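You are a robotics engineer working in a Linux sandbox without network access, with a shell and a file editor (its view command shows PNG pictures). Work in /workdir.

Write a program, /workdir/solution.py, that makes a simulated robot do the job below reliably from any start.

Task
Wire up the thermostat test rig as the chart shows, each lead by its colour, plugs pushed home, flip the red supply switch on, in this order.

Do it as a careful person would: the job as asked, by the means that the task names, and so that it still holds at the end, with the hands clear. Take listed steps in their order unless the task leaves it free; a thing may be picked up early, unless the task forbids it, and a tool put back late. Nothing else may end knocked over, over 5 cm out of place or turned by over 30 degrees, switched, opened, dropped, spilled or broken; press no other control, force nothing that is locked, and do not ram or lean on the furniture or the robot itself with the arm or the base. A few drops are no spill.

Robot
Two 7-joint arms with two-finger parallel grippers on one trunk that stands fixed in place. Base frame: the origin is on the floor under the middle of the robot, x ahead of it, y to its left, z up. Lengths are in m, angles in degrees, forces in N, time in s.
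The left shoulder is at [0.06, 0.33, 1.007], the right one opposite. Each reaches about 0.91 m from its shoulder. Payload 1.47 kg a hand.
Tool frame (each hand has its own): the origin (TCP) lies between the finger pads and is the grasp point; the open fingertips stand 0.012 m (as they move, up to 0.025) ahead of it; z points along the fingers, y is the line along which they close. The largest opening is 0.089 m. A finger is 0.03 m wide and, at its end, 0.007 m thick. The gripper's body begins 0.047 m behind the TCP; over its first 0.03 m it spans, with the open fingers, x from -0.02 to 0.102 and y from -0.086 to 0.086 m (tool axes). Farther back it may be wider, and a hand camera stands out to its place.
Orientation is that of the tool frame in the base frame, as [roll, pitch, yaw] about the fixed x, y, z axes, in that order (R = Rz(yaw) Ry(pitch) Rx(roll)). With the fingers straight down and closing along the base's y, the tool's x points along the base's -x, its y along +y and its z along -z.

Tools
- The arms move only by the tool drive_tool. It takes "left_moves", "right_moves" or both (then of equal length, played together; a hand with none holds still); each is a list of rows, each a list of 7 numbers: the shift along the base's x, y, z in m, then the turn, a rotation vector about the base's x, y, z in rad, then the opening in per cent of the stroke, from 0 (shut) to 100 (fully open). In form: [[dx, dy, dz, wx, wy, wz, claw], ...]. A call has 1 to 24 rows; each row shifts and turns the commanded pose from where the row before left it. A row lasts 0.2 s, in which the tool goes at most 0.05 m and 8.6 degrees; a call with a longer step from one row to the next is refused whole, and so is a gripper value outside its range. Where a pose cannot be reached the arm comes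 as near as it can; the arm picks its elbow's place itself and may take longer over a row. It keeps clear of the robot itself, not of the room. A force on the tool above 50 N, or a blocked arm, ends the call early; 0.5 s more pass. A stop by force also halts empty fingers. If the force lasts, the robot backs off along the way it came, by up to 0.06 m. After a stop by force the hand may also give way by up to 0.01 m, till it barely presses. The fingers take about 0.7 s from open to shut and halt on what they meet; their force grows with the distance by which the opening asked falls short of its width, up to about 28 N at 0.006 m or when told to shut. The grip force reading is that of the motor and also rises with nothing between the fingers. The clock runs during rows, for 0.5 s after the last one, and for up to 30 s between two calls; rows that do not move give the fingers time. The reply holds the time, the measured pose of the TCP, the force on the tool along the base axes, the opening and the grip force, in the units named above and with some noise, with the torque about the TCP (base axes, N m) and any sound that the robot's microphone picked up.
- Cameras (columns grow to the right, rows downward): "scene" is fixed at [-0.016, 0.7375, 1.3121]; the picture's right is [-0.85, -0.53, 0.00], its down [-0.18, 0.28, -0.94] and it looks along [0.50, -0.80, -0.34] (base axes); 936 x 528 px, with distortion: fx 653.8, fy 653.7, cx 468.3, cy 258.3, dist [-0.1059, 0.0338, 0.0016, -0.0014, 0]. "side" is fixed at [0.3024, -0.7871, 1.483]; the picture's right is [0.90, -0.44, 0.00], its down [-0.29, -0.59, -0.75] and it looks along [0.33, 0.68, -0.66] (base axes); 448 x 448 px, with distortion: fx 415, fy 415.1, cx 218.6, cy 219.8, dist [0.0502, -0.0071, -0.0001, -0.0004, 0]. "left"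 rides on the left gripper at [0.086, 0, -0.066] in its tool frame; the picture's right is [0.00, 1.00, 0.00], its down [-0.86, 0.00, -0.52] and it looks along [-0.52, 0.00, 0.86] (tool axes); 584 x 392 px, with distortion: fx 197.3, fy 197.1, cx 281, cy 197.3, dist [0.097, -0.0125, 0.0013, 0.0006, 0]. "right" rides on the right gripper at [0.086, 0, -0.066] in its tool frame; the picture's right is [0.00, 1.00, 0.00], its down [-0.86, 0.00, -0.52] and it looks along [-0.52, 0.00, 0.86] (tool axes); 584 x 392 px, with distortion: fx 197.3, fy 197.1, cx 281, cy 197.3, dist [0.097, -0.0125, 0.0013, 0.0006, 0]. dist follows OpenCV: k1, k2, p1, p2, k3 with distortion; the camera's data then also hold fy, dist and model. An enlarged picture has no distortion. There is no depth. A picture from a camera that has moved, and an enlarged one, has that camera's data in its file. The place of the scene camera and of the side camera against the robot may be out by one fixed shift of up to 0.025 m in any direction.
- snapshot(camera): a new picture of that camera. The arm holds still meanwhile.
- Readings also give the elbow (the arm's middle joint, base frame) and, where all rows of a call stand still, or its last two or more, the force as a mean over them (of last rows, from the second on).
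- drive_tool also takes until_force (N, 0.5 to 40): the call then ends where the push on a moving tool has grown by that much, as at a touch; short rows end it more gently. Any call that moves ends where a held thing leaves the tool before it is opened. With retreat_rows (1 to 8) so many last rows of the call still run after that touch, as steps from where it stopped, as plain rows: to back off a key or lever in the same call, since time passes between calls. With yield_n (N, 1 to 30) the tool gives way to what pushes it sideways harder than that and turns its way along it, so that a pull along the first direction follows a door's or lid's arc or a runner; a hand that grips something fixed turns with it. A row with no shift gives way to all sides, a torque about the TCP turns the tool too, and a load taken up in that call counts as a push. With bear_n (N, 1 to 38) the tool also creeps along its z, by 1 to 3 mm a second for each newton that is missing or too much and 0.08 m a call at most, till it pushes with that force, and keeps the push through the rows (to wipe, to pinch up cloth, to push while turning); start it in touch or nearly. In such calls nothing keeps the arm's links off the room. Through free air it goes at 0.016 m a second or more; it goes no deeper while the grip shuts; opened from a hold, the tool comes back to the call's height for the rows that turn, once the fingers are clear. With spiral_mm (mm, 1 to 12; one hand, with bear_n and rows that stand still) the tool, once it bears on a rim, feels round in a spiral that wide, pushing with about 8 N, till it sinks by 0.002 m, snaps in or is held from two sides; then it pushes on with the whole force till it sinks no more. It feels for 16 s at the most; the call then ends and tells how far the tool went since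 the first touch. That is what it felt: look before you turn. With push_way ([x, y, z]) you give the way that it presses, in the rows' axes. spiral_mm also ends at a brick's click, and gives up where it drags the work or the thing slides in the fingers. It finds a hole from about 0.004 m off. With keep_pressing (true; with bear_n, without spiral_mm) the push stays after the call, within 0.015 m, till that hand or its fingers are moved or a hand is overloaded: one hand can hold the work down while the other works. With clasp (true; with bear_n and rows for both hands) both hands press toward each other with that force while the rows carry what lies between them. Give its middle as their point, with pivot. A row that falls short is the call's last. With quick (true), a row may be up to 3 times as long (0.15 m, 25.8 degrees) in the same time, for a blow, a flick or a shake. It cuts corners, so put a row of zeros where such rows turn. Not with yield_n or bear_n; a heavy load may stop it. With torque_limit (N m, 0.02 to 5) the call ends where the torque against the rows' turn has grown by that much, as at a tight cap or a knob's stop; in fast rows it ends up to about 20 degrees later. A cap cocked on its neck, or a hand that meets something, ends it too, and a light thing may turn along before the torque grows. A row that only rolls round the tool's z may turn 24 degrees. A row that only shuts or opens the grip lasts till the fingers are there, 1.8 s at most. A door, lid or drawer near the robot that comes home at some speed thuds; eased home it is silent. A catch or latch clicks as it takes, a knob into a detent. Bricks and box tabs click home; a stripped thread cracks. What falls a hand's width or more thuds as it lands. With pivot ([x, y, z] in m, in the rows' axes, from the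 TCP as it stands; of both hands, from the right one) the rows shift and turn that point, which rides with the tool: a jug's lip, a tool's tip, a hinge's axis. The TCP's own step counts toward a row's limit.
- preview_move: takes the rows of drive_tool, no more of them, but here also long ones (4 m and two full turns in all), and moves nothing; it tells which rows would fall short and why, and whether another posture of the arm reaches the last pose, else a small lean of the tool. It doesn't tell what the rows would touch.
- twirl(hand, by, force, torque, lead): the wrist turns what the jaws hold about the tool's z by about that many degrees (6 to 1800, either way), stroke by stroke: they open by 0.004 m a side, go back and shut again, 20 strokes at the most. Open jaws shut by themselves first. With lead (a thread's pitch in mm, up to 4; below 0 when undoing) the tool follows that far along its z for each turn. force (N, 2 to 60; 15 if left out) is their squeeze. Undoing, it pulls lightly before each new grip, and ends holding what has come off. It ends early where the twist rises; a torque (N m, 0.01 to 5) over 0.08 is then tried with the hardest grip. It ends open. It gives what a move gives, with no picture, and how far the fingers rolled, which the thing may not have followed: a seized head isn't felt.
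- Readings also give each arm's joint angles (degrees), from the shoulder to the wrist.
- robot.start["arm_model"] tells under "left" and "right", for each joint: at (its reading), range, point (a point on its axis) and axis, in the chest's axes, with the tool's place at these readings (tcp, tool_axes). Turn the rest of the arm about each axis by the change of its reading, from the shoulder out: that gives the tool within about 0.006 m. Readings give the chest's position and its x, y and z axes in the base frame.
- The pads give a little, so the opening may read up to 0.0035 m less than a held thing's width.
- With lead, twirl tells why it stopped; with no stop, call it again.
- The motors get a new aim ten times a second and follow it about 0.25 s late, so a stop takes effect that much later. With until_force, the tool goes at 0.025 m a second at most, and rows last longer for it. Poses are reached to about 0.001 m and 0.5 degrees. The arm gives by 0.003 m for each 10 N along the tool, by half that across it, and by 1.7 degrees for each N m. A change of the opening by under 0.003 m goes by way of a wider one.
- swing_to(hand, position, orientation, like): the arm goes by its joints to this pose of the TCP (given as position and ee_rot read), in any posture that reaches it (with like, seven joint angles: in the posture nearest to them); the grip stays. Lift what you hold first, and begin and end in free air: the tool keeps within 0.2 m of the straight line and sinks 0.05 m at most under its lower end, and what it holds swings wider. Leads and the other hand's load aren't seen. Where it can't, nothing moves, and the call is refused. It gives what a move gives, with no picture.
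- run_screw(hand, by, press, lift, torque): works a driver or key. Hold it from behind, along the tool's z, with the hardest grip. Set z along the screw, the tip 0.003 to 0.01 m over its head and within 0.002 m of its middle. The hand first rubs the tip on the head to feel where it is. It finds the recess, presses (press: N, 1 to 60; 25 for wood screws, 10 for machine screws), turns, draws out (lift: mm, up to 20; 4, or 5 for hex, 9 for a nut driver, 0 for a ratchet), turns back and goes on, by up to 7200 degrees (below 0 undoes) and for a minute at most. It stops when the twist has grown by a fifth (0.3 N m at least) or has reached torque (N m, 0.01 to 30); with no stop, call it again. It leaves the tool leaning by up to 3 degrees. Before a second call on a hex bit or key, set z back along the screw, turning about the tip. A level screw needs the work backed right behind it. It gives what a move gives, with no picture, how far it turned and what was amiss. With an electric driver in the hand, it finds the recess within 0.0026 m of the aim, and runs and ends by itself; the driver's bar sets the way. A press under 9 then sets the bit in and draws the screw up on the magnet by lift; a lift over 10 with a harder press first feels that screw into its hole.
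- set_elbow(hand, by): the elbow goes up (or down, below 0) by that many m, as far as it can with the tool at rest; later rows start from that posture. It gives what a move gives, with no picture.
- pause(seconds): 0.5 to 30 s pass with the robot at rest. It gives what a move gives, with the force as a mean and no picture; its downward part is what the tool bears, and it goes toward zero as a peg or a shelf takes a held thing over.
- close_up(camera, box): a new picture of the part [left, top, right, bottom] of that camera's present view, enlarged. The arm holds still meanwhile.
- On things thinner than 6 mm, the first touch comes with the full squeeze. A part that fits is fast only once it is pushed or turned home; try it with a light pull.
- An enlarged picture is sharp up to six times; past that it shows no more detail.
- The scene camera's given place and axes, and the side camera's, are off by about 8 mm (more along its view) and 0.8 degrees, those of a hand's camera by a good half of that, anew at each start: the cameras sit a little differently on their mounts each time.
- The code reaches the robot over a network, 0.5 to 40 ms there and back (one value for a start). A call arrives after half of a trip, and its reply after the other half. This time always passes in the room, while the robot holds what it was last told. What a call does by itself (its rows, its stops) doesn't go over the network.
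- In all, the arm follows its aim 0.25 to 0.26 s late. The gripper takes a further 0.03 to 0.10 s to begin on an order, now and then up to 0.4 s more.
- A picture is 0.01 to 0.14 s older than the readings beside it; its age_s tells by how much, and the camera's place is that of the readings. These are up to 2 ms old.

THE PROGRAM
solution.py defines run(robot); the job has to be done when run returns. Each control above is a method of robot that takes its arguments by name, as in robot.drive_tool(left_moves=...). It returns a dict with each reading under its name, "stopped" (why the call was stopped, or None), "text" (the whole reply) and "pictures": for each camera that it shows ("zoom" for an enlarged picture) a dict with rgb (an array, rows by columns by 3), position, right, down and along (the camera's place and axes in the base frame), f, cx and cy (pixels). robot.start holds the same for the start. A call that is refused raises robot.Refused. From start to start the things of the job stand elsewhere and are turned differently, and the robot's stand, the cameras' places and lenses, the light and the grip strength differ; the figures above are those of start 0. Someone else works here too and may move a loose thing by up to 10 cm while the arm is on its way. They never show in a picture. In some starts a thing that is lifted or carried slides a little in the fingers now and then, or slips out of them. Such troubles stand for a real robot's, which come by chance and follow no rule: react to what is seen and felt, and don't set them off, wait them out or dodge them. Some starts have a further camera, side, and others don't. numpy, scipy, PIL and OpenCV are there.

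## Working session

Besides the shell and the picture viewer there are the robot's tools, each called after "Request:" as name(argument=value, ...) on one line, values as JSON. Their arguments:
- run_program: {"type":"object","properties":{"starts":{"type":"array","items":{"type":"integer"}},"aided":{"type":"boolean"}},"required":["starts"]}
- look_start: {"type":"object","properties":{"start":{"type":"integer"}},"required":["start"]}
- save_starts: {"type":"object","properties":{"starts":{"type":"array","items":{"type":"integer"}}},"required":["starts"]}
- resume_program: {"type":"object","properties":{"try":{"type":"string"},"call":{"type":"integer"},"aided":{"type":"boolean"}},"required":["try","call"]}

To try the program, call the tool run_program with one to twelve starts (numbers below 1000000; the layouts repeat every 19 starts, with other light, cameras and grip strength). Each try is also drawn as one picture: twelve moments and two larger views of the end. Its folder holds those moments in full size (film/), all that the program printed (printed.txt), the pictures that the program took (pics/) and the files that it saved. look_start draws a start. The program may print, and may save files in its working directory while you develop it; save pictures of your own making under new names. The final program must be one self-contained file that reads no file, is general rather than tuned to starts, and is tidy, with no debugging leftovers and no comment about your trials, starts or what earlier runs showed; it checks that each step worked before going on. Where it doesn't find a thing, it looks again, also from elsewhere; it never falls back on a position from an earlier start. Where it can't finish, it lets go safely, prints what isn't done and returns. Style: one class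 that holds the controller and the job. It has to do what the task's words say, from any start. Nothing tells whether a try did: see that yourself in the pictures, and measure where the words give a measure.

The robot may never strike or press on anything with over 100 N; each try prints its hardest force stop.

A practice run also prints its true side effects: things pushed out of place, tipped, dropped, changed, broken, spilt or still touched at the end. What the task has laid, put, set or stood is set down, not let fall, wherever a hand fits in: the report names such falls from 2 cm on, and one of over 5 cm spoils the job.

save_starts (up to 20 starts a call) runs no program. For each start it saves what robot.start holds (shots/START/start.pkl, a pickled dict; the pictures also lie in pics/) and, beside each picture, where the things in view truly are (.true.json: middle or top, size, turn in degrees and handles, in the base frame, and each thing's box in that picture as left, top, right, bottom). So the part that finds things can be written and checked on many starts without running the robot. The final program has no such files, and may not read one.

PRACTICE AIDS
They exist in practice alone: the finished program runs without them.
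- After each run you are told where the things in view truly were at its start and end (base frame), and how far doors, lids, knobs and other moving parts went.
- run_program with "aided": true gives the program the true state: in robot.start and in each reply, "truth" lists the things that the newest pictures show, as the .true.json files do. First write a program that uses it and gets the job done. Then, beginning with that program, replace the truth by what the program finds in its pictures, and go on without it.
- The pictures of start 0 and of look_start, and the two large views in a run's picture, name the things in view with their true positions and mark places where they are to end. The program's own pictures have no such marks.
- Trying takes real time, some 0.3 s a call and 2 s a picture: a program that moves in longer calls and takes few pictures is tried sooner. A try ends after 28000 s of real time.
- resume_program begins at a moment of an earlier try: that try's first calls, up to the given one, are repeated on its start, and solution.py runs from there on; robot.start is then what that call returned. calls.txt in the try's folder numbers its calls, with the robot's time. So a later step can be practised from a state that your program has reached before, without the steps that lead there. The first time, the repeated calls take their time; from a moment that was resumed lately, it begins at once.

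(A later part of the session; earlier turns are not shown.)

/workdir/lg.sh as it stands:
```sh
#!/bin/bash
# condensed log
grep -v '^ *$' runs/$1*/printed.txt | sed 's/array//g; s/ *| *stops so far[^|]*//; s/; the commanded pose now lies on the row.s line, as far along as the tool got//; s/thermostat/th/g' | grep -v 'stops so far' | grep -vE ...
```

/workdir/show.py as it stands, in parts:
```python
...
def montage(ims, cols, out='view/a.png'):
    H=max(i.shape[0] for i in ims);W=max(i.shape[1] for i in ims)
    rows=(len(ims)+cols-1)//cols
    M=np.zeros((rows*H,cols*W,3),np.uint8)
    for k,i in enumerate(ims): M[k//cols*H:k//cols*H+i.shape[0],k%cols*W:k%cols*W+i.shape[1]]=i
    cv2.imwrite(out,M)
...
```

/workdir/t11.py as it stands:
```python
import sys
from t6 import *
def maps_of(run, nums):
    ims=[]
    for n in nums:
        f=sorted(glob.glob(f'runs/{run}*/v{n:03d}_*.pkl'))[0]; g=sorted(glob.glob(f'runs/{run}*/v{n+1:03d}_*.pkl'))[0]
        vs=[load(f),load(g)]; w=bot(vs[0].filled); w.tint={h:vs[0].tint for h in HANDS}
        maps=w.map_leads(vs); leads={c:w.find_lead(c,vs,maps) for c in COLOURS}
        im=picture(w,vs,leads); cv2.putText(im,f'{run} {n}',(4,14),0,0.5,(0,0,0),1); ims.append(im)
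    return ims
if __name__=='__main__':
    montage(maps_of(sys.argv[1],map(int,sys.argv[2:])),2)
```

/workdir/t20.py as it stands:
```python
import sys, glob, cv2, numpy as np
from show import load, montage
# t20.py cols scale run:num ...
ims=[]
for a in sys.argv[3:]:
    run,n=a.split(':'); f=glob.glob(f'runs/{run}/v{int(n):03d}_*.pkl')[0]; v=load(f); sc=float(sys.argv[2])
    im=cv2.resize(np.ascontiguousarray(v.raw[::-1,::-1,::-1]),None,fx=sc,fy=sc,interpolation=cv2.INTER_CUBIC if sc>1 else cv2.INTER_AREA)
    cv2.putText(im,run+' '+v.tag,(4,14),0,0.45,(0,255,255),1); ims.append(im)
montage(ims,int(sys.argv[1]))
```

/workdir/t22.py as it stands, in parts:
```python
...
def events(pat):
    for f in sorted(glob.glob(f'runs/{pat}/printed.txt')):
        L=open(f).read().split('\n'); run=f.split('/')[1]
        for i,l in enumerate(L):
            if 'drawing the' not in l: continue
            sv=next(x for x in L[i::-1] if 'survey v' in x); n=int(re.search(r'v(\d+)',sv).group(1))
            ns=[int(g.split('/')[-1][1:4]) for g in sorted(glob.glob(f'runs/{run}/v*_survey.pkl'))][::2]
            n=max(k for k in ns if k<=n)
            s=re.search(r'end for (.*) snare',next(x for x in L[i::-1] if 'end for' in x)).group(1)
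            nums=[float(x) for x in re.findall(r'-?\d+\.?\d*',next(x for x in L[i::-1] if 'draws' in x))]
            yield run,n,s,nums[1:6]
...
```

```bash
cd /workdir; X='mouth|chart|check_hold|_seating|closed True|push |FORCE|cable shift|stops so|is home|rig \[|shed|plan|_exam|grips|out of reach'; ./lg.sh 025_start116 "$X" 170 | tail -52
```

```text
[ 413.2 s] the lead is caught
    lower from [-108.6 -151.   -11.5] w 0.0129 F [-0.8, 0.0, 0.8]
  survey v052 t=422.1 try 0: r L450 (-140,-161,-88); o L438 (-101,-153,-31); g L444 (-199,-244,-50); b L438 (-81,-203,-52); w L444 (-233,-297,-88) (-263,138,102)
    end for HEATER snare 0.0 [] plug (([-100.8, -152.6]), 1.37, 0.97)
[ 422.1 s] taking the orange plug for HEATER with the right hand
[ 437.6 s] the lead is caught
    lower from [-108.5 -149.4  -12. ] w 0.0129 F [-0.7, 0.0, 2.2]
  survey v056 t=446.5 try 0: r L456 (-142,-159,-88); o L438 (-100,-150,-29); g L444 (-199,-244,-51); b L438 (-76,-197,-47); w L450 (-233,-297,-87) (-263,138,102)
    end for FAN snare 0.0 [] plug (([ -75.8, -196.6]), 1.35, 0.93)
[ 446.5 s] taking the blue plug for FAN with the right hand
  survey v062 t=495.1 try 0: r L450 (-142,-159,-90); o L438 (-100,-151,-28); g L444 (-199,-244,-51); b L438 ; w L456 (-263,138,102) (-232,-304,-88)
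    end for th POWER snare 0.102 ['HEATER'] plug (([-141.8, -159.2]), 1.34, 0.96)
    draws 16 [(([-110.3,   31.9]), 89, ([-201.9,  245.2]), -39, 1.1), (([-113.8,   51.5]), 101, ([-165.6,  265. ]), -60, 1.1)]
[ 502.3 s] drawing the red lead into the open with the left hand
[ 515.7 s] the lead is caught
    lower from [-123.9   32.7   14.2] w 0.0027 F [-0.2, 0.7, 0.5]
  survey v066 t=536.1 try 1: r L438 (-141,-157,-89); o L432 (-104,-156,-36); g L432 (-199,-244,-52); b L420 ; w L444 (-233,-296,-90) (-263,138,106)
    end for th POWER snare 0.1 ['HEATER'] plug (([-141. , -157.5]), 1.31, 0.93)
    draws 16 [(([-123.7,   52.9]), 97, ([-183.8,  265. ]), -54, 1.0), (([-132.9,   -5.4]), 69, ([-220. ,  205.5]), -13, 1.2)]
[ 542.8 s] drawing the red lead into the open with the left hand
    lower from [-184.8  265.1   19.5] w 0.0029 F [-0.7, -0.5, -0.8]
  survey v070 t=584.8 try 2: r L438 (-161,58,-46); o L438 (-87,-26,9); g L450 (-199,-244,-48); b L450 ; w L450 (-233,-297,-87) (-263,139,101)
    end for th POWER snare 0.0 [] plug (([-161.5,   58.1]), 1.37, 1.0)
[ 584.8 s] taking the red plug for th POWER with the right hand
  survey v076 t=633.6 try 0: r L426 ; o L438 (-88,-26,6); g L444 (-199,-244,-51); b L438 ; w L444 (-233,-297,-87) (-262,138,103)
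    end for PROBE snare 0.0 [] plug (([-262.2,  138.3]), 1.33, 0.89)
[ 633.6 s] taking the white plug for PROBE with the left hand
  survey v082 t=689.2 try 0: r L432 ; o L438 (-88,-26,5); g L444 (-197,-234,-60); b L438 ; w L444 (-229,-220,-103)
    end for ALARM snare 0.0 [] plug (([-197.4, -233.6]), 1.39, 0.91)
[ 689.2 s] taking the green plug for ALARM with the right hand
  survey v088 t=738.7 try 0: r L432 ; o L438 (-88,-26,5); g L450 ; b L438 ; w L444 (-220,-218,-128)
    end for th PROBE snare 0.08 [] plug (([-219.7, -218.4]), 1.32, 0.93)
    draws 19 [(([-148.2,  -85. ]), 66, ([-220. ,  245.2]), -33, 4.3), (([-144.4,  -75.7]), 69, ([-220. ,  185.7]), -27, 4.8)]
[ 743.7 s] drawing the white lead into the open with the right hand
[ 760.6 s] the lead is caught
    lower from [-171.3  -46.    19.2] w 0.0029 F [-1.0, -0.3, -0.1]
  survey v092 t=779.1 try 1: r L408 ; o L426 (-100,-31,-8); g L426 ; b L420 ; w L438 (-150,-194,-72)
    end for th PROBE snare 0.0 [] plug (([-149.7, -194.3]), 1.32, 0.97)
[ 779.1 s] taking the white plug for th PROBE with the right hand
[ 850.5 s] pressing the plug in th HEAT home
  survey v104 t=875.1 try 3: r L432 ; o L414 ; g L450 ; b L450 ; w L438 
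    end for HEATER snare 0.0 [] plug None
[ 875.1 s] the orange plug for HEATER is not in sight
    draws 19 [(([-226.3,   15.9]), 91, ([-220. ,   86.6]), -56, 0.7), (([-163. ,   76.8]), 1, ([-75. , 106.4]), -29, 0.8)]
[ 882.0 s] drawing the orange lead into the open with the left hand
    lower from [-219.6   84.8   20.4] w 0.0028 F [-0.3, 0.6, -0.5]
  survey v108 t=918.4 try 4: r L426 ; o L426 (-176,-22,-32); g L444 ; b L438 ; w L438 
    end for HEATER snare 0.0 [] plug (([-175.9,  -22. ]), 1.33, 0.82)
[ 918.4 s] taking the orange plug for HEATER with the right hand
      >> 1017.3 switch_on heard: click
[1021.0 s] the supply is switched on
RESULT home 10 switch True tries [1, 1, 1, 1, 3, 1, 2, 5, 2, 1] pics 124
```

```bash
cd /workdir; X='mouth|chart|check_hold|_seating|closed True|push |FORCE|cable shift|stops so|is home|rig \[|shed|plan|_exam|grips|out of reach'; ./lg.sh 025_start147 "$X" 170 | head -42; ls runs/025_start147 | grep survey | awk 'NR%2' | tr '\n' ' '
```

```text
  survey v016 t=77.6 try 0: r L444 (-93,-284,-87) (-131,148,102); o L444 (-135,-186,-86) (-64,236,93); g L444 (-180,246,83) (-198,-192,-86); b L444 (-47,-200,-81) (-107,2
    end for th ALARM snare 0.0 [] plug (([-180.2,  246.3]), 1.35, 0.92)
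[  84.8 s] taking the green plug for th ALARM with the right hand
  survey v022 t=149.1 try 0: r L444 (-93,-284,-87) (-131,148,102); o L444 (-135,-187,-86) (-64,236,93); g L444 (-193,-283,-60); b L444 (-47,-200,-81) (-107,229,103); w L4
    end for th COOL snare 0.0 [] plug (([-107. ,  229.2]), 1.34, 0.9)
[ 157.1 s] taking the blue plug for th COOL with the right hand
  survey v028 t=212.8 try 0: r L444 (-93,-284,-87) (-131,148,103); o L444 (-135,-187,-86) (-62,242,86); g L444 (-192,-283,-60); b L426 (-9,-347,-56); w L450 (-246,-288,-8
    end for FAN snare 0.0 [] plug (([  -9.2, -346.7]), 1.23, 0.88)
    draws 22 [(([ -70.3, -254.3]), 120, ([-220., -191.]), -24, 0.9), (([ -58.3, -270.6]), 128, ([-201.9, -210.9]), -28, 1.0)]
[ 220.9 s] drawing the blue lead into the open with the right hand
  survey v031 t=242.0 try 0: r L444 (-89,-286,-77) (-129,147,102); o L444 (-135,-187,-86) (-61,243,82); g L444 (-192,-284,-59); b L426 (-10,-346,-50); w L450 (-245,-288,-
    end for FAN snare 0.0 [] plug (([ -10.3, -345.8]), 1.23, 0.9)
[ 249.7 s] sliding the blue plug away from the rig with the right hand
  survey v035 t=276.0 try 0: r L444 (-91,-284,-73) (-129,148,102); o L444 (-135,-187,-86) (-61,243,82); g L444 (-192,-283,-60); b L432 (-30,-348,-52); w L450 (-246,-288,-
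    end for th HEAT snare 0.0 [] plug (([-61.4, 242.8]), 1.35, 0.99)
[ 276.0 s] taking the orange plug for th HEAT with the left hand
  survey v039 t=294.7 try 1: r L444 (-91,-284,-74) (-129,147,105); o L444 (-135,-187,-87) (-62,242,83); g L432 (-192,-284,-62); b L420 (-29,-349,-60); w L444 (-246,-288,-
    end for FAN snare 0.0 [] plug (([ -29.5, -348.6]), 1.37, 0.93)
[ 301.6 s] taking the blue plug for FAN with the right hand
[ 315.6 s] laying the blue plug down for a new grip
    lower from [ -83.6 -222.8   33.8] w 0.0134 F [-0.6, -0.5, -0.1]
  survey v043 t=338.2 try 1: r L444 (-99,-285,-79) (-129,147,105); o L444 (-61,242,83) (-169,-180,-108); g L432 (-192,-284,-62); b L426 (-77,-223,-7); w L456 (-242,150,85
    end for th HEAT snare 0.0 [] plug (([-61.3, 242.3]), 1.38, 0.99)
    draws 31 [(([-63.7, 193.8]), -96, ([-111.2,  185.7]), -22, 0.1), (([-63.4, 143.5]), -93, ([-147.5,  106.4]), -22, 0.3)]
[ 338.2 s] drawing the orange lead into the open with the left hand
    lower from [-147.2   87.3   19.8] w 0.0038 F [-1.2, 0.3, 0.2]
  survey v047 t=378.4 try 2: r L444 (-107,-308,-81) (-186,104,111); o L444 (-90,192,49) (-171,-199,-137); g L450 (-193,-283,-54); b L450 (-82,-251,-18); w L450 (-242,151,
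    end for th HEAT snare 0.0 [] plug (([-90.1, 191.5]), 1.37, 1.0)
[ 386.5 s] taking the orange plug for th HEAT with the right hand
  survey v053 t=432.5 try 0: r L444 (-233,77,127) (-107,-308,-82); o L438 (-171,-200,-133); g L444 (-193,-283,-60); b L438 (-83,-250,-19); w L444 (-246,-288,-86) (-242,15
    end for 12 V SUPPLY snare 0.0 [] plug (([-233.2,   77.2]), 1.38, 1.0)
[ 432.5 s] taking the red plug for 12 V SUPPLY with the left hand
  survey v059 t=483.0 try 0: r L456 (-131,-159,-86); o L438 (-162,-70,-101); g L444 (-192,-283,-59); b L438 (-89,-138,-10); w L450 (-242,152,79) (-245,-287,-84)
    end for th POWER snare 0.144 ['FAN'] plug (([-131.4, -158.7]), 1.26, 0.97)
    draws 11 [(([-121.5,   19.6]), 78, ([-220. ,  245.2]), -28, 1.1), (([-119.8,   29.5]), 86, ([-201.9,  265. ]), -41, 1.2)]
[ 490.9 s] drawing the red lead into the open with the left hand
    lower from [-219.9  245.7   18.5] w 0.0032 F [0.6, -0.9, -0.9]
  survey v063 t=532.4 try 1: r L444 (-225,74,-69); o L426 (-238,58,-92); g L432 (-192,-283,-61); b L426 (-204,43,-73); w L444 (-246,-287,-87) (-242,152,82)
    end for th POWER snare 0.0 [] plug (([-224.6,   74.3]), 1.28, 1.0)
[ 532.4 s] taking the red plug for th POWER with the right hand
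[ 550.5 s] something lies under the fingers
    closed False width 0.0176 off [0.2 0.3 6. ] [-0.2 -0.1 -0.2] F [-0.5, -0.1, 1.5] grip 0.1
v016_survey.pkl v022_survey.pkl v028_survey.pkl v031_survey.pkl v035_survey.pkl v039_survey.pkl v043_survey.pkl v047_survey.pkl v053_survey.pkl v059_survey.pkl v063_survey.pkl v067_survey.pkl v071_survey.pkl v075_survey.pkl v079_survey.pkl v083_survey.pkl v089_survey.pkl v095_survey.pkl v100_survey.pkl v106_survey.pkl v110_survey.pkl v114_survey.pkl v120_survey.pkl v128_survey.pkl 
```

```bash
cd /workdir; X='mouth|chart|check_hold|_seating|closed True|push |FORCE|cable shift|stops so|is home|rig \[|shed|plan|_exam|grips|out of reach'; ./lg.sh 025_start116 "$X" 170 | head -26; ls runs/025_start116 | grep survey | awk 'NR%2' | tr '\n' ' '; cat t6.py
```

```text
  survey v016 t=75.5 try 0: r L444 (-139,-292,-86) (-126,143,99); o L444 (-108,-201,-80) (-115,238,87); g L444 (-234,254,93) (-207,-182,-86); b L444 (-49,-269,-84) (-55,1
    end for th ALARM snare 0.0 [] plug (([-233.7,  254.4]), 1.39, 0.95)
[  83.4 s] taking the green plug for th ALARM with the right hand
  survey v022 t=145.9 try 0: r L444 (-140,-292,-86) (-126,143,98); o L444 (-116,238,88) (-108,-201,-80); g L444 (-198,-244,-51); b L444 (-50,-269,-83) (-55,171,84); w L45
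    end for th COOL snare 0.0 [] plug (([-55. , 171.4]), 1.35, 0.94)
[ 153.9 s] taking the blue plug for th COOL with the right hand
  survey v028 t=210.6 try 0: r L444 (-140,-292,-86) (-126,143,98); o L444 (-116,238,87) (-108,-202,-79); g L444 (-198,-244,-51); b L432 (-24,-352,-63); w L444 (-233,-297,
    end for FAN snare 0.0 [] plug (([ -23.6, -351.6]), 1.38, 0.89)
[ 218.2 s] taking the blue plug for FAN with the right hand
[ 233.6 s] laying the blue plug down for a new grip
    lower from [ -80.6 -223.3   30. ] w 0.0131 F [-0.1, 0.6, -0.3]
  survey v032 t=256.6 try 0: r L444 (-140,-292,-86) (-126,143,98); o L444 (-120,-202,-88) (-116,238,87); g L444 (-198,-244,-51); b L438 (-71,-227,-6); w L444 (-233,-297,-
    end for th HEAT snare 0.0 [] plug (([-115.8,  237.8]), 1.39, 1.0)
[ 256.6 s] taking the orange plug for th HEAT with the left hand
  survey v038 t=309.1 try 0: r L444 (-140,-293,-86) (-144,145,80); o L438 (-122,-220,-45); g L444 (-198,-244,-51); b L438 (-69,-249,-17); w L456 (-262,138,102) (-232,-303
    end for 12 V SUPPLY snare 0.0 [] plug (([-143.6,  145.3]), 1.4, 0.93)
[ 309.1 s] taking the red plug for 12 V SUPPLY with the left hand
  survey v044 t=360.7 try 0: r L450 (-140,-167,-96); o L438 (-103,-159,-36); g L444 (-199,-244,-51); b L444 (-79,-209,-53); w L444 (-233,-297,-88) (-263,138,102)
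    end for HEATER snare 0.0 [] plug (([-103.4, -158.7]), 1.36, 0.96)
[ 360.7 s] taking the orange plug for HEATER with the right hand
[ 383.1 s] the lead is caught
    lower from [-107.7 -154.3   31. ] w 0.013 F [-0.2, -0.2, -0.1]
  survey v048 t=395.4 try 0: r L450 (-141,-163,-94); o L438 (-102,-155,-35); g L444 (-199,-244,-50); b L438 (-82,-208,-55); w L456 (-263,138,102) (-232,-304,-88)
    end for HEATER snare 0.0 [] plug (([-102.3, -155.1]), 1.37, 0.96)
[ 395.4 s] taking the orange plug for HEATER with the right hand
[ 413.2 s] the lead is caught
v016_survey.pkl v022_survey.pkl v028_survey.pkl v032_survey.pkl v038_survey.pkl v044_survey.pkl v048_survey.pkl v052_survey.pkl v056_survey.pkl v062_survey.pkl v066_survey.pkl v070_survey.pkl v076_survey.pkl v082_survey.pkl v088_survey.pkl v092_survey.pkl v098_survey.pkl v108_survey.pkl import cv2, numpy as np, core, time, sys, glob, pickle
from core import *
from show import load, montage
COL={'red':(0,0,160),'orange':(0,90,160),'green':(0,110,0),'blue':(160,40,0),'white':(160,0,160)}
def bot(filled=()):
    w=RigWirer(Record(start={'time':0})); w.filled=set(filled)
    w.colour={s:c for row,c in zip(CHART_ROWS,["red","white","orange","blue","green"]) for s in row}; return w
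def px(p): return (int(round((MAP_Y[-1]-p[1])*1000)), int(round((MAP_X[-1]-p[0])*1000)))
def picture(w, vs, leads, maps=None):
    G=grid(MAP_X,MAP_Y,[LYING_Z]); rg=[sample(v,v.raw.astype(np.float32),G) for v in vs]
    rgb=np.nan_to_num(np.where((MAP_Y>vs[0].eye[1])[None,:,None],rg[0],rg[1]))
    im=np.ascontiguousarray(np.clip(rgb,0,255).astype(np.uint8)[::-1,::-1,::-1])
    for c,l in leads.items():
        if l.line is not None:
            for i,p in enumerate(l.line[::2]): cv2.circle(im,px(p),0,COL[c],-1)
            for o in leads.values():
                if o is not l and o.line is not None:
                    for p in l.track[w.passes_under(l,o)]: cv2.circle(im,px(p),4,COL[c],1)
        for p in filter(None,l.plugs):
            cv2.arrowedLine(im,px(p.centre),px(p.centre+0.03*p.axes[:,0]),(0,0,0),1,tipLength=0.2)
    return im
if __name__=='__main__':
    ims=[]
    for r,a,b,f in (('008_start10','v016_run','v017_run',()),('008_start10','v026_run','v027_run',['thermostat ALARM']),('008_start13','v026_run','v027_run',['thermostat ALARM'])):
        w=bot(f); vs=[load(f'runs/{r}/{n}.pkl') for n in (a,b)]
        w.tint={h:vs[0].tint for h in HANDS}; vs[0]=w.balance(vs[0]); vs[1].rgb=vs[1].raw/w.tint[vs[0].hand]; print(w.tint[vs[0].hand])
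        t=time.time(); maps=w.map_leads(vs); leads={c:w.find_lead(c,vs,maps) for c in COLOURS}; print('time',time.time()-t, [w.shows_plug(vs,s) for s in SOCKET_Y])
        for c,l in leads.items(): print(c,len(l.line)*2,[(np.round(p.centre[:2]*1e3),round(p.heading),round(p.score,2),round(p.support,2)) for p in l.plugs])
        im=picture(w,vs,leads)
        for s in ('thermostat POWER','thermostat PROBE'):
            e=w.free_end(leads,s); t=time.time(); d=w.draws(e); g=w.grips(e.plug); print(s,e.snare,len(d),d[:1],time.time()-t, g[0].hindrance)
            cv2.arrowedLine(im,px(d[0][0]),px(d[0][2]),(255,0,255),1,tipLength=0.05)
        ims+= [im, np.clip(np.dstack([maps['blue']+maps['white'],maps['green']+maps['white']+0.5*maps['orange'],maps['red']+maps['orange']+maps['white']])*255,0,255).astype(np.uint8)[::-1,::-1]]
    montage(ims,2)
    for r in ('008_start10','008_start13'): print(bot().chart_colours(load(f'runs/{r}/v015_run.pkl')), [bot().lamp_lit(load(f'runs/{r}/{n}_run.pkl')) for n in ('v028','v029')])
```

```bash
cd /workdir; python3 t11.py 025_start116 16 28 32 38 44 56 62 70
```

```text
(no output)
```

View /workdir/view/a.png

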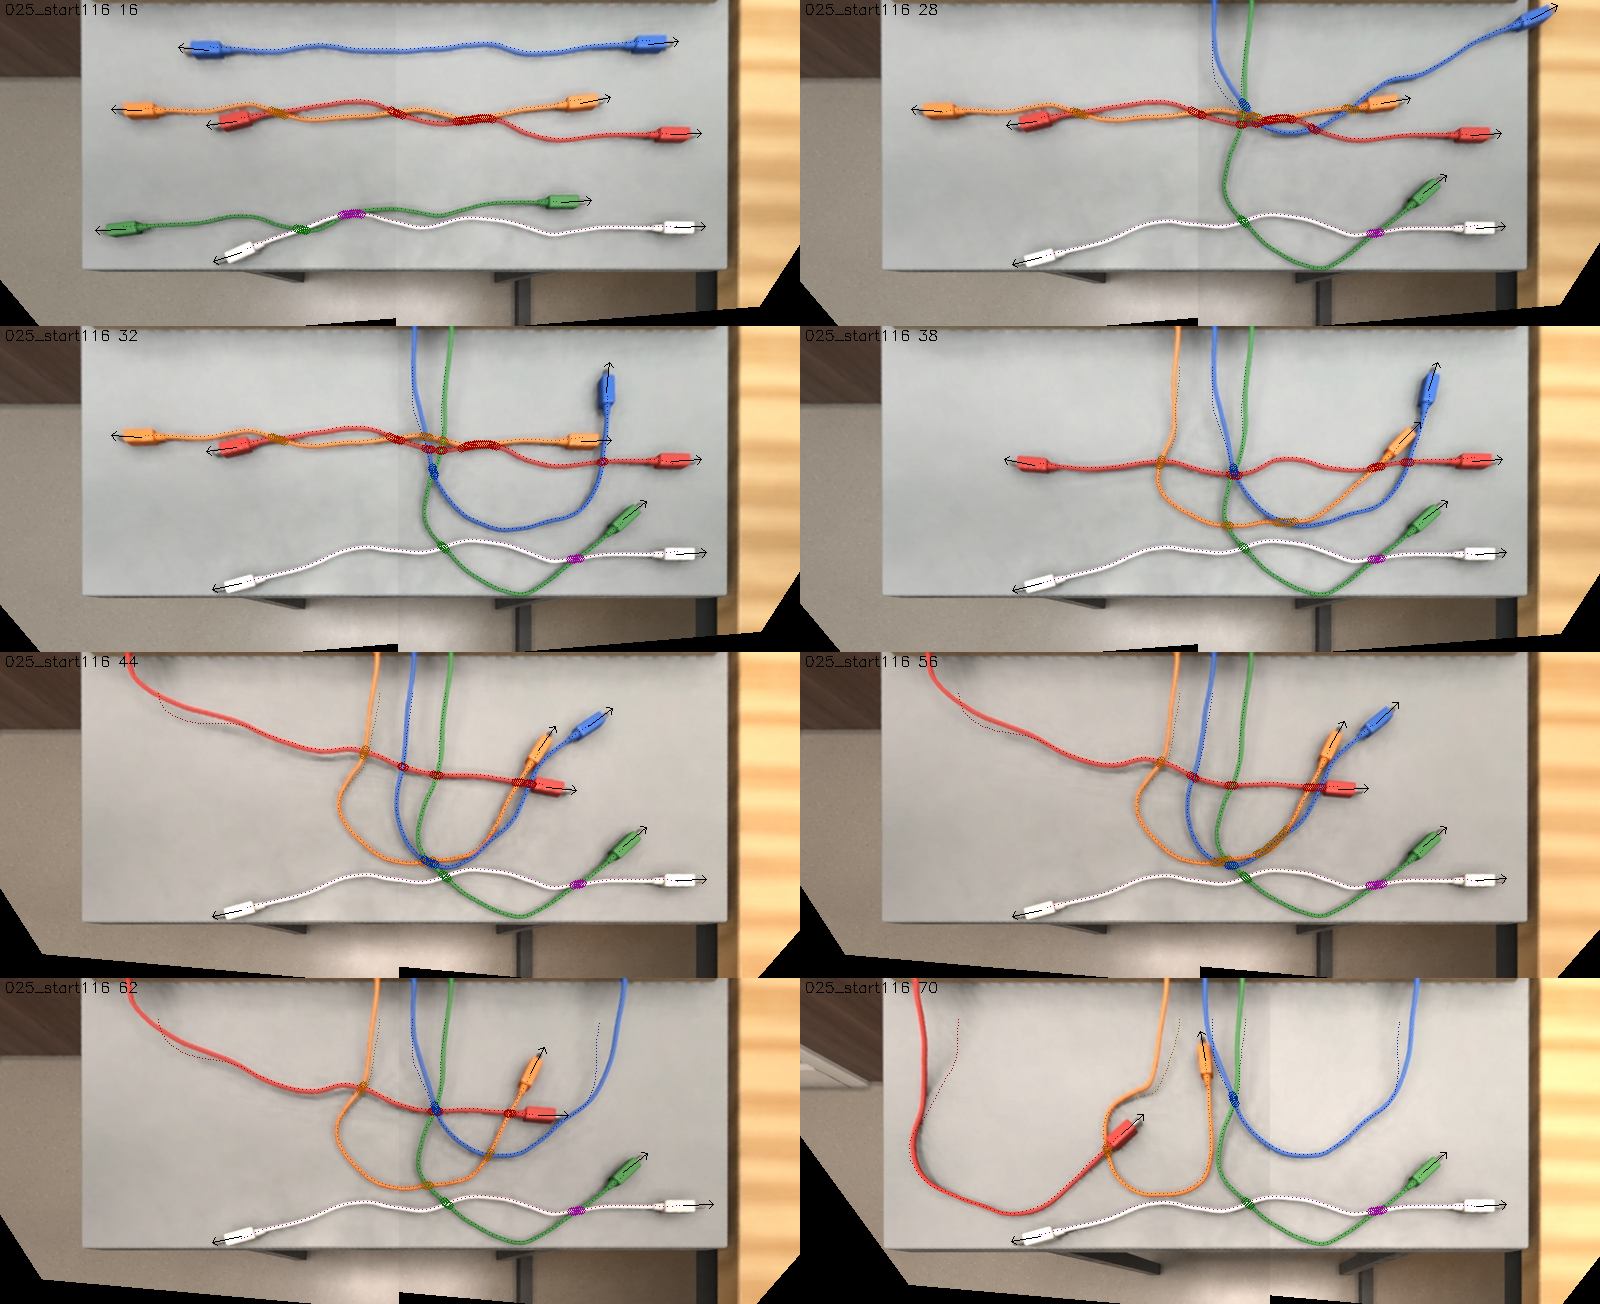

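```bash
cd /workdir; ./lg.sh 025_start116 'mouth|chart|stops so|rig \[' 220 | sed -n '/survey v044/,/survey v056/p'; echo; for r in runs/02[25]*; do grep -B3 -A1 'the lead is caught' $r/printed.txt | grep -E 'closed|lead_along|lower from' | cut -c1-150 | sed "s|^|$(basename $r) |"; done | grep -v 025_start128 | head -90
```

```text
  survey v044 t=360.7 try 0: r L450 (-140,-167,-96); o L438 (-103,-159,-36); g L444 (-199,-244,-51); b L444 (-79,-209,-53); w L444 (-233,-297,-88) (-263,138,102)
    end for HEATER snare 0.0 [] plug (([-103.4, -158.7]), 1.36, 0.96)
    grips 14 least hindrance 0.02
    plan to [ -40. -137.    0.] ('right', {'pitch': 5.0, 'gap': 0.023, 'lift': 0.005, 'lean': 0.0, 'nose': 0.004, 'hold': 0.378, 'hindrance': 0.073, 'firm': 1.0, 'cost': 1.527}, 'yaw', -36)
[ 360.7 s] taking the orange plug for HEATER with the right hand
     v047_examine orange at [-103.8 -158.8  -39.7] shift [-0.2 -0.2  0.3] turn [-3.2  5.9  2.2] rise -6.8 sup 1.00 1.00
    closed True width 0.0129 off [1.6 1.4 0.8] [ 0.5  0.4 -0. ] F [1.4, 0.2, 1.4] grip 27.8
      >> 383.1 lead_along stopped in row 13 (right hand): FORCE
[ 383.1 s] the lead is caught
    lower from [-107.7 -154.3   31. ] w 0.013 F [-0.2, -0.2, -0.1]
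      >> 387.1 lower stopped in row 13 (right hand): FORCE
  survey v048 t=395.4 try 0: r L450 (-141,-163,-94); o L438 (-102,-155,-35); g L444 (-199,-244,-50); b L438 (-82,-208,-55); w L456 (-263,138,102) (-232,-304,-88)
    end for HEATER snare 0.0 [] plug (([-102.3, -155.1]), 1.37, 0.96)
    grips 14 least hindrance 0.0
    plan to [ -40. -137.    0.] ('right', {'pitch': 5.0, 'gap': 0.023, 'lift': 0.005, 'lean': 0.0, 'nose': 0.004, 'hold': 0.378, 'hindrance': 0.007, 'firm': 1.0, 'cost': 1.46}, 'yaw', -35)
[ 395.4 s] taking the orange plug for HEATER with the right hand
     v051_examine orange at [-102.6 -155.2  -39.1] shift [-0.2 -0.2  0.8] turn [-2.8  5.9  2.6] rise -6.7 sup 1.00 1.00
    closed True width 0.0129 off [0.4 1.5 3.4] [0.1 0.2 0.3] F [2.1, 1.8, 3.6] grip 27.5
      >> 413.2 lead_along stopped in row 1 (right hand): FORCE
[ 413.2 s] the lead is caught
    lower from [-108.6 -151.   -11.5] w 0.0129 F [-0.8, 0.0, 0.8]
      >> 414.9 lower stopped in row 2 (right hand): FORCE
  survey v052 t=422.1 try 0: r L450 (-140,-161,-88); o L438 (-101,-153,-31); g L444 (-199,-244,-50); b L438 (-81,-203,-52); w L444 (-233,-297,-88) (-263,138,102)
    end for HEATER snare 0.0 [] plug (([-100.8, -152.6]), 1.37, 0.97)
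    grips 14 least hindrance 0.0
    plan to [ -40. -137.    0.] ('right', {'pitch': 5.0, 'gap': 0.023, 'lift': 0.005, 'lean': 0.0, 'nose': 0.004, 'hold': 0.378, 'hindrance': 0.0, 'firm': 1.0, 'cost': 1.453}, 'yaw', -31)
[ 422.1 s] taking the orange plug for HEATER with the right hand
     v055_examine orange at [-101.7 -152.1  -38.7] shift [-1.1 -0.   1.2] turn [-2.6  5.6  1.7] rise -6.7 sup 1.00 1.00
    closed True width 0.0129 off [-1.6 -0.4  2.2] [0.7 0.3 0. ] F [-1.3, -2.2, 1.7] grip 28.0
      >> 437.6 lead_along stopped in row 1 (right hand): FORCE
[ 437.6 s] the lead is caught
    lower from [-108.5 -149.4  -12. ] w 0.0129 F [-0.7, 0.0, 2.2]
      >> 439.4 lower stopped in row 2 (right hand): FORCE
  survey v056 t=446.5 try 0: r L456 (-142,-159,-88); o L438 (-100,-150,-29); g L444 (-199,-244,-51); b L438 (-76,-197,-47); w L450 (-233,-297,-87) (-263,138,102)

025_start116     closed True width 0.0129 off [1.6 1.4 0.8] [ 0.5  0.4 -0. ] F [1.4, 0.2, 1.4] grip 27.8
025_start116       >> 383.1 lead_along stopped in row 13 (right hand): FORCE; the commanded pose now lies on the row's line, as far along as the tool got
025_start116     lower from [-107.7 -154.3   31. ] w 0.013 F [-0.2, -0.2, -0.1]
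025_start116     closed True width 0.0129 off [0.4 1.5 3.4] [0.1 0.2 0.3] F [2.1, 1.8, 3.6] grip 27.5
025_start116       >> 413.2 lead_along stopped in row 1 (right hand): FORCE; the commanded pose now lies on the row's line, as far along as the tool got
025_start116     lower from [-108.6 -151.   -11.5] w 0.0129 F [-0.8, 0.0, 0.8]
025_start116     closed True width 0.0129 off [-1.6 -0.4  2.2] [0.7 0.3 0. ] F [-1.3, -2.2, 1.7] grip 28.0
025_start116       >> 437.6 lead_along stopped in row 1 (right hand): FORCE; the commanded pose now lies on the row's line, as far along as the tool got
025_start116     lower from [-108.5 -149.4  -12. ] w 0.0129 F [-0.7, 0.0, 2.2]
025_start116     closed True width 0.0034 off [ 0.3 -1.   3.8] [ 0.1 -0.3  0. ] F [0.6, -0.3, 1.3] grip 27.9
025_start116       >> 515.7 lead_along stopped in row 10 (left hand): FORCE; the commanded pose now lies on the row's line, as far along as the tool got
025_start116     lower from [-123.9   32.7   14.2] w 0.0027 F [-0.2, 0.7, 0.5]
025_start116     closed True width 0.0029 off [0.2 0.2 3.1] [-0.5 -0.1  0.2] F [0.5, 0.3, 0.2] grip 27.8
025_start116       >> 760.6 lead_along stopped in row 22 (right hand): FORCE; the commanded pose now lies on the row's line, as far along as the tool got
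025_start116     lower from [-171.3  -46.    19.2] w 0.0029 F [-1.0, -0.3, -0.1]
025_start92     closed True width 0.0017 off [-0.5  0.   3.3] [ 0.3 -0.1 -0.3] F [-0.7, 0.2, 0.6] grip 25.6
025_start92       >> 531.0 lead_along stopped in row 24 (right hand): FORCE; the commanded pose now lies on the row's line, as far along as the tool got
025_start92     lower from [-183.    20.7   18.5] w 0.0017 F [0.0, -0.5, 0.5]
025_start97     closed True width 0.0033 off [0.5 0.1 1.2] [-0.1  0.2 -0.1] F [0.5, 0.3, -0.9] grip 28.1
025_start97       >> 636.5 lead_along stopped in row 20 (left hand): FORCE; the commanded pose now lies on the row's line, as far along as the tool got
025_start97     lower from [-197.7  -37.9   18.2] w 0.0032 F [-1.0, -0.1, 0.0]
025_start97     closed True width 0.0027 off [ 0.1 -0.3  0.3] [-0. -0.  0.] F [0.0, -0.6, -0.2] grip 27.9
025_start97       >> 766.6 lead_along stopped in row 15 (right hand): FORCE; the commanded pose now lies on the row's line, as far along as the tool got
025_start97     lower from [-155.1  214.7   16.6] w 0.0027 F [-0.1, -1.0, 0.2]
```

```bash
cd /workdir; cat > t24.py <<'E'
import re
from t11 import *
from multiprocessing import Pool
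best={}
for d in sorted(glob.glob('runs/0*_start*')):
    k=int(d.split('start')[1]); s=sorted(glob.glob(d+'/v*_survey.pkl'))
    if s and int(s[0].split('/')[-1][1:4])<22 and int(s[0].split('/')[-1][1:4])>10: best[k%19]=(d.split('/')[1],int(s[0].split('/')[-1][1:4]))
def do(k):
    im=maps_of(best[k][0],[best[k][1]])[0][:290,60:750]; im=cv2.resize(im,None,fx=0.6,fy=0.6,interpolation=cv2.INTER_AREA); cv2.putText(im,str(k),(4,22),0,0.8,(0,0,0),2); return im
if __name__=='__main__':
    print(best)
    with Pool(4) as P: montage(P.map(do,sorted(best)),4)
E
python3 t24.py
```

```text
{10: ('015_start29', 16), 11: ('022_start87', 16), 13: ('015_start32', 16), 14: ('025_start147', 16), 15: ('015_start34', 16), 16: ('025_start92', 16), 17: ('015_start36', 16), 18: ('022_start75', 16), 0: ('025_start95', 16), 2: ('025_start97', 16), 5: ('025_start81', 16), 9: ('025_start85', 16)}
```

View /workdir/view/a.png

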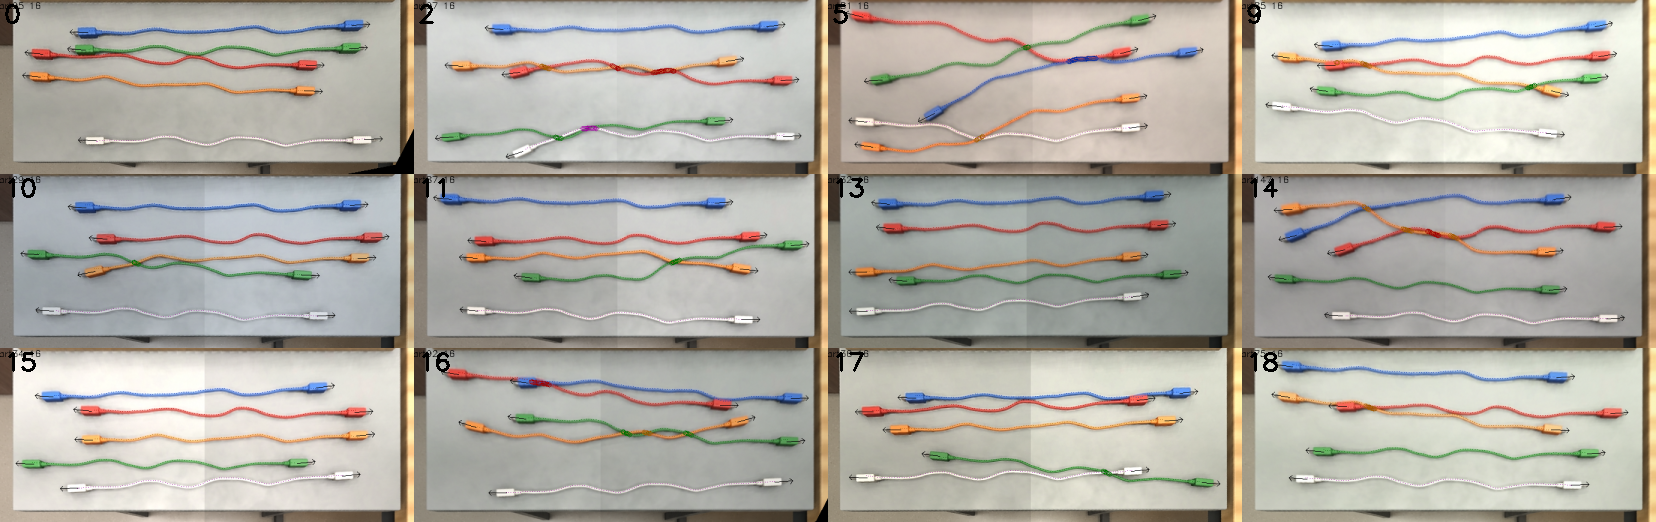

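```bash
cd /workdir; ls runs/025_start95 | sed -n '/v078/,/v100/p' | tr '\n' ' '; python3 t20.py 3 0.9 025_start95:80 025_start95:81 025_start95:84 025_start95:87 025_start95:88 025_start95:97
```

```text
v078_survey.pkl v079_survey.pkl v080_examine.fit v080_examine.pkl v081_examine.fit v081_examine.pkl v082_survey.pkl v083_survey.pkl v084_onto_cable.pkl v085_survey.pkl v086_survey.pkl v087_examine.fit v087_examine.pkl v088_examine.fit v088_examine.pkl v089_survey.pkl v090_survey.pkl v091_seating.fit v091_seating.pkl v092_seating.fit v092_seating.pkl v093_seating.fit v093_seating.pkl v094_seating.fit v094_seating.pkl v095_onto_cable.pkl v096_survey.pkl v097_survey.pkl v098_examine.fit v098_examine.pkl v099_examine.fit v099_examine.pkl v100_check_hold.fit 
```

View /workdir/view/a.png

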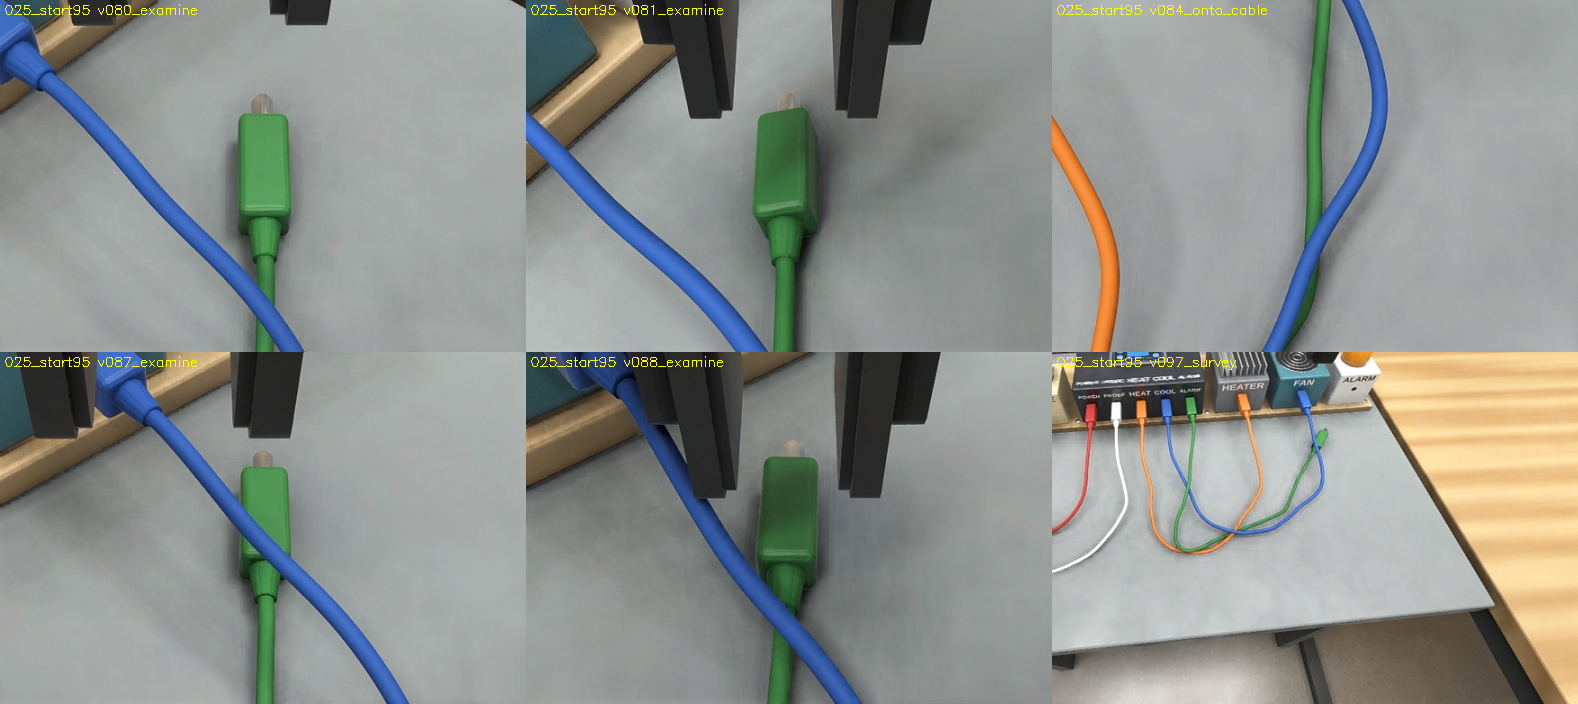

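```bash
cd /workdir; for r in runs/01[5-9]* runs/02*; do awk -v r=$(basename $r) '/drawing the/{d=$0; getline a; s=""; for(i=0;i<5;i++){ if (a ~ /cable shift/) sh=a; if (a ~ /FORCE/) s=a; if (a ~ /closed/) {print r, d, sh, (s!=""?"STOP":""), a; break}; if (a ~ /survey/) {print r, d, "NOCLOSE"; break}; getline a}}' $r/printed.txt; done | sed 's/drawing the //; s/lead into the open with the//; s/  */ /g; s/cable shift//' | cut -c1-150 > /tmp/cg.txt; wc -l /tmp/cg.txt; grep -vE 'True width 0.00(2[5-9]|3[0-9])' /tmp/cg.txt; echo; grep -E 'True width 0.00(2[5-9]|3[0-9])' /tmp/cg.txt | grep -c STOP;  grep -E 'True width 0.00(2[5-9]|3[0-9])' /tmp/cg.txt | sed 's/.*off \[//; s/\].*//' | awk '{print $3}' | sort -n | tr '\n' ' '
```

```text
128 /tmp/cg.txt
015_start33 [ 472.9 s] orange left hand  [-0. 0.] STOP closed True width 0.0013 off [-0.2 0.2 3.4] [0. 0.2 0.1] F [0.0, -0.7, 1.3] grip 20.2
015_start35 [ 417.7 s] white right hand  [-0.5 0.2] STOP closed True width 0.0 off [0.8 0.7 3.4] [-0.1 -0.1 0. ] F [0.3, -0.6, -0.3] grip 22.8
015_start40 [ 450.3 s] green right hand  [0.4 0.3] closed True width 0.003 off [0.3 0.6 0.8] [ 0.2 0.4 -0.1] F [0.3, -0.3, -0.4] grip 28.4
015_start40 [ 684.2 s] blue right hand  [0.5 0.2] closed True width 0.0024 off [ 0.4 -1.8 1.1] [0.1 0.4 0.1] F [-1.2, -0.3, -0.1] grip 27.8
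015_start52 [ 419.2 s] orange left hand  [-4.4 2.4] closed True width 0.0 off [-0.7 0.7 1.1] [ 0.4 -0.1 -0.1] F [-0.9, -0.3, 0.5] grip 19.5
015_start52 [ 480.8 s] orange left hand  [-3.5 2. ] closed True width 0.0015 off [ 0.7 -0.1 0.3] [-0.2 0.2 0.1] F [-0.2, 0.1, 0.9] grip 26.5
015_start52 [ 848.6 s] blue right hand  [-1.8 -2.4] STOP closed False width 0.0169 off [ 2.8 1.6 10.4] [0.2 0.4 0.3] F [-0.2, -0.8, 3.6] grip 0.1
015_start52 [ 885.1 s] blue right hand  [-4.8 -8.2] STOP closed False width 0.0165 off [ 0.7 0.2 12.7] [0. 0.4 0.3] F [-0.5, -0.4, 2.3] grip 0.1
015_start52 [ 986.6 s] blue right hand  [-6.6 2.3] STOP closed True width 0.0002 off [ 0.9 -4.1 2.2] [-0. 0.1 0. ] F [0.7, 0.0, 0.0] grip 19.1
018_start43 [ 326.5 s] red left hand  [-0. -0.] closed True width 0.0023 off [-0.7 0.3 1.6] [ 0.4 -0. 0.1] F [0.1, 0.4, 0.4] grip 27.7
018_start43 [ 612.5 s] green right hand  [0.3 0.9] closed True width 0.003 off [-1.3 -0.5 0.3] [ 0.2 -0.3 0.2] F [0.3, 0.0, 0.2] grip 27.8
018_start43 [ 757.5 s] green right hand  [0.5 0.9] STOP closed False width 0.0164 off [ 1.5 0.2 10.6] [0.2 0.5 0.5] F [-0.3, 1.3, 3.6] grip 0.0
018_start71 [ 684.3 s] blue right hand  [0.4 0.3] closed True width 0.003 off [-0.5 -0.4 0.7] [ 0.1 0.3 -0.1] F [-0.8, 0.5, 0.3] grip 27.7
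022_start109 [ 214.4 s] blue right hand  [-0.4 -0.3] closed True width 0.0023 off [0.3 0.2 1.4] [-0.2 -0. -0.1] F [-0.2, -0.4, -0.2] grip 27.7
022_start66 [ 528.7 s] white right hand  [-1. 0.1] STOP closed False width 0.0165 off [1.2 2. 6.3] [-0.3 0.2 -0.4] F [-1.0, -0.8, 2.1] grip 0.1
022_start66 [ 550.0 s] white right hand  [-1.5 0.2] STOP closed False width 0.0162 off [1.3 1.4 6.2] [ 0.1 -0. -0.2] F [0.3, -0.3, 1.8] grip 0.0
022_start66 [ 616.6 s] white right hand  [-1. 0.1] STOP closed False width 0.0164 off [1.6 1.2 5.8] [-0.2 0.2 -0. ] F [-0.1, 0.2, 0.4] grip 0.1
022_start66 [ 638.2 s] white right hand  [-1.5 0.2] STOP closed False width 0.0173 off [1.6 1.5 7.1] [-0.2 -0.2 0.1] F [-0.7, 0.5, 1.5] grip 0.1
022_start71 [ 417.6 s] red left hand  [-7.9 4.2] closed True width 0.0023 off [-0.2 0. -1.3] [-0.1 -0. 0. ] F [0.6, 0.2, -0.5] grip 26.7
022_start73 [ 596.3 s] white right hand  [-1.4 0.6] STOP closed True width 0.0018 off [-0.1 0.4 4.1] [-0.2 -0.1 -0.1] F [-0.8, 0.2, 0.6] grip 28.2
022_start76 [ 230.7 s] blue right hand  [0. 0.] STOP closed True width 0.0 off [0.6 0. 2.9] [-0. -0.2 -0.2] F [0.5, -0.2, 0.0] grip 22.3
022_start76 [ 694.3 s] blue right hand  [0.2 2.5] STOP closed True width 0.003 off [0.8 0.3 2.8] [-0.3 -0.1 -0.1] F [-0.2, 1.0, 0.3] grip 28.4
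022_start76 [ 775.0 s] green right hand  [0.4 0.4] STOP closed True width 0.0023 off [0.3 0.5 3.1] [ 0. 0.4 -0.1] F [0.2, 1.1, 0.0] grip 27.7
022_start78 [ 874.8 s] white left hand  [-1.3 -0.7] closed True width 0.003 off [ 0.7 1.6 -0.4] [ 0.4 -0. 0.1] F [-0.5, -0.4, 0.7] grip 28.6
025_start100 [ 139.1 s] green right hand  [0. 0.] STOP closed True width 0.0024 off [-0.4 -0.2 4.1] [-0. -0.1 -0.1] F [-0.7, -0.7, -0.5] grip 20.8
025_start128 [ 214.6 s] blue right hand  [-0.4 -0.3] STOP closed True width 0.0001 off [-0.2 0.3 3.4] [0.1 0.1 0. ] F [-0.5, 0.5, 0.3] grip 22.6
025_start128 [ 878.6 s] blue right hand  [-3. -1.8] STOP closed True width 0.0 off [ 0.7 -0. 4. ] [-0.1 -0.1 0. ] F [0.2, 0.0, 1.2] grip 22.5
025_start147 [ 220.9 s] blue right hand  [0. 0.] STOP closed True width 0.0001 off [-0.2 -0.3 3.7] [-0.1 -0.2 -0.2] F [1.2, 0.5, 0.2] grip 22.7
025_start147 [ 611.7 s] red left hand  [ -0.4 -24.5] STOP closed True width 0.0 off [ 0.3 -1.4 3.6] [ 0.1 -0. 0. ] F [-0.8, 0.2, 0.6] grip 19.9
025_start92 [ 366.1 s] red right hand  [-4. -0.2] closed True width 0.003 off [-2.1 0.3 0.4] [-0.2 -0. 0.1] F [0.7, -0.2, 0.1] grip 26.2
025_start92 [ 512.9 s] white right hand  [-1.8 0.9] STOP closed True width 0.0017 off [-0.5 0. 3.3] [ 0.3 -0.1 -0.3] F [-0.7, 0.2, 0.6] grip 25.6
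025_start95 [ 687.9 s] green right hand  [0. 0.] STOP closed True width 0.0 off [-0.1 -1.4 2.5] [-0. 0.2 0.3] F [0.9, 0.1, 0.2] grip 22.9
025_start95 [ 743.5 s] green right hand  [-0.5 -0.2] STOP closed True width 0.0 off [1.1 1.8 2.6] [0.1 0.1 0. ] F [-0.6, -0.1, -0.4] grip 20.8
025_start97 [ 985.2 s] green right hand  [1.2 3.3] closed True width 0.003 off [-0.2 -0.2 0.3] [ 0.2 0.1 -0. ] F [0.0, 1.0, 0.0] grip 27.8
025_start97 [1430.1 s] green right hand  [-0.4 4.5] closed True width 0.003 off [0.6 0.2 0.7] [0.1 0.2 0.1] F [-0.1, 0.5, 0.8] grip 27.5
025_start97 [1613.0 s] green right hand  [0.1 5.5] closed True width 0.003 off [-0.4 1.6 1.2] [ 0.2 -0. -0.5] F [-0.5, -0.1, 0.3] grip 27.6

32
-1.2 -0.9 -0.8 -0.8 -0.7 -0.6 -0.6 -0.6 -0.5 -0.5 -0.5 -0.4 -0.4 -0.4 -0.3 -0.3 -0.3 -0.3 -0.3 -0.3 -0.3 -0.2 -0.2 -0.2 -0.1 -0.1 -0.1 -0.1 -0.1 -0.1 -0.1 -0.1 -0.1 -0. 0. 0. 0.1 0.1 0.1 0.2 0.2 0.2 0.2 0.3 0.3 0.3 0.4 0.4 0.4 0.4 0.4 0.5 0.5 0.5 0.5 0.5 0.5 0.6 0.6 0.6 0.7 0.7 0.8 0.8 1. 1. 1.2 1.2 1.2 1.3 1.4 1.5 1.7 2.4 2.4 2.5 2.7 3.1 3.1 3.1 3.2 3.2 3.3 3.3 3.3 3.4 3.4 3.6 3.7 3.8 3.9 4.7 awk: fatal: cannot open file `runs/016_start22/printed.txt' for reading: No such file or directory
awk: fatal: cannot open file `runs/016_start52/printed.txt' for reading: No such file or directory
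awk: fatal: cannot open file `runs/017_start41/printed.txt' for reading: No such file or directory
awk: fatal: cannot open file `runs/017_start43/printed.txt' for reading: No such file or directory
awk: fatal: cannot open file `runs/017_start47/printed.txt' for reading: No such file or directory
awk: fatal: cannot open file `runs/017_start50/printed.txt' for reading: No such file or directory
awk: fatal: cannot open file `runs/017_start52/printed.txt' for reading: No such file or directory
awk: fatal: cannot open file `runs/017_start54/printed.txt' for reading: No such file or directory
awk: fatal: cannot open file `runs/017_start56/printed.txt' for reading: No such file or directory
awk: fatal: cannot open file `runs/017_start57/printed.txt' for reading: No such file or directory
awk: fatal: cannot open file `runs/017_start59/printed.txt' for reading: No such file or directory
awk: fatal: cannot open file `runs/017_start68/printed.txt' for reading: No such file or directory
awk: fatal: cannot open file `runs/017_start71/printed.txt' for reading: No such file or directory
awk: fatal: cannot open file `runs/017_start90/printed.txt' for reading: No such file or directory
```

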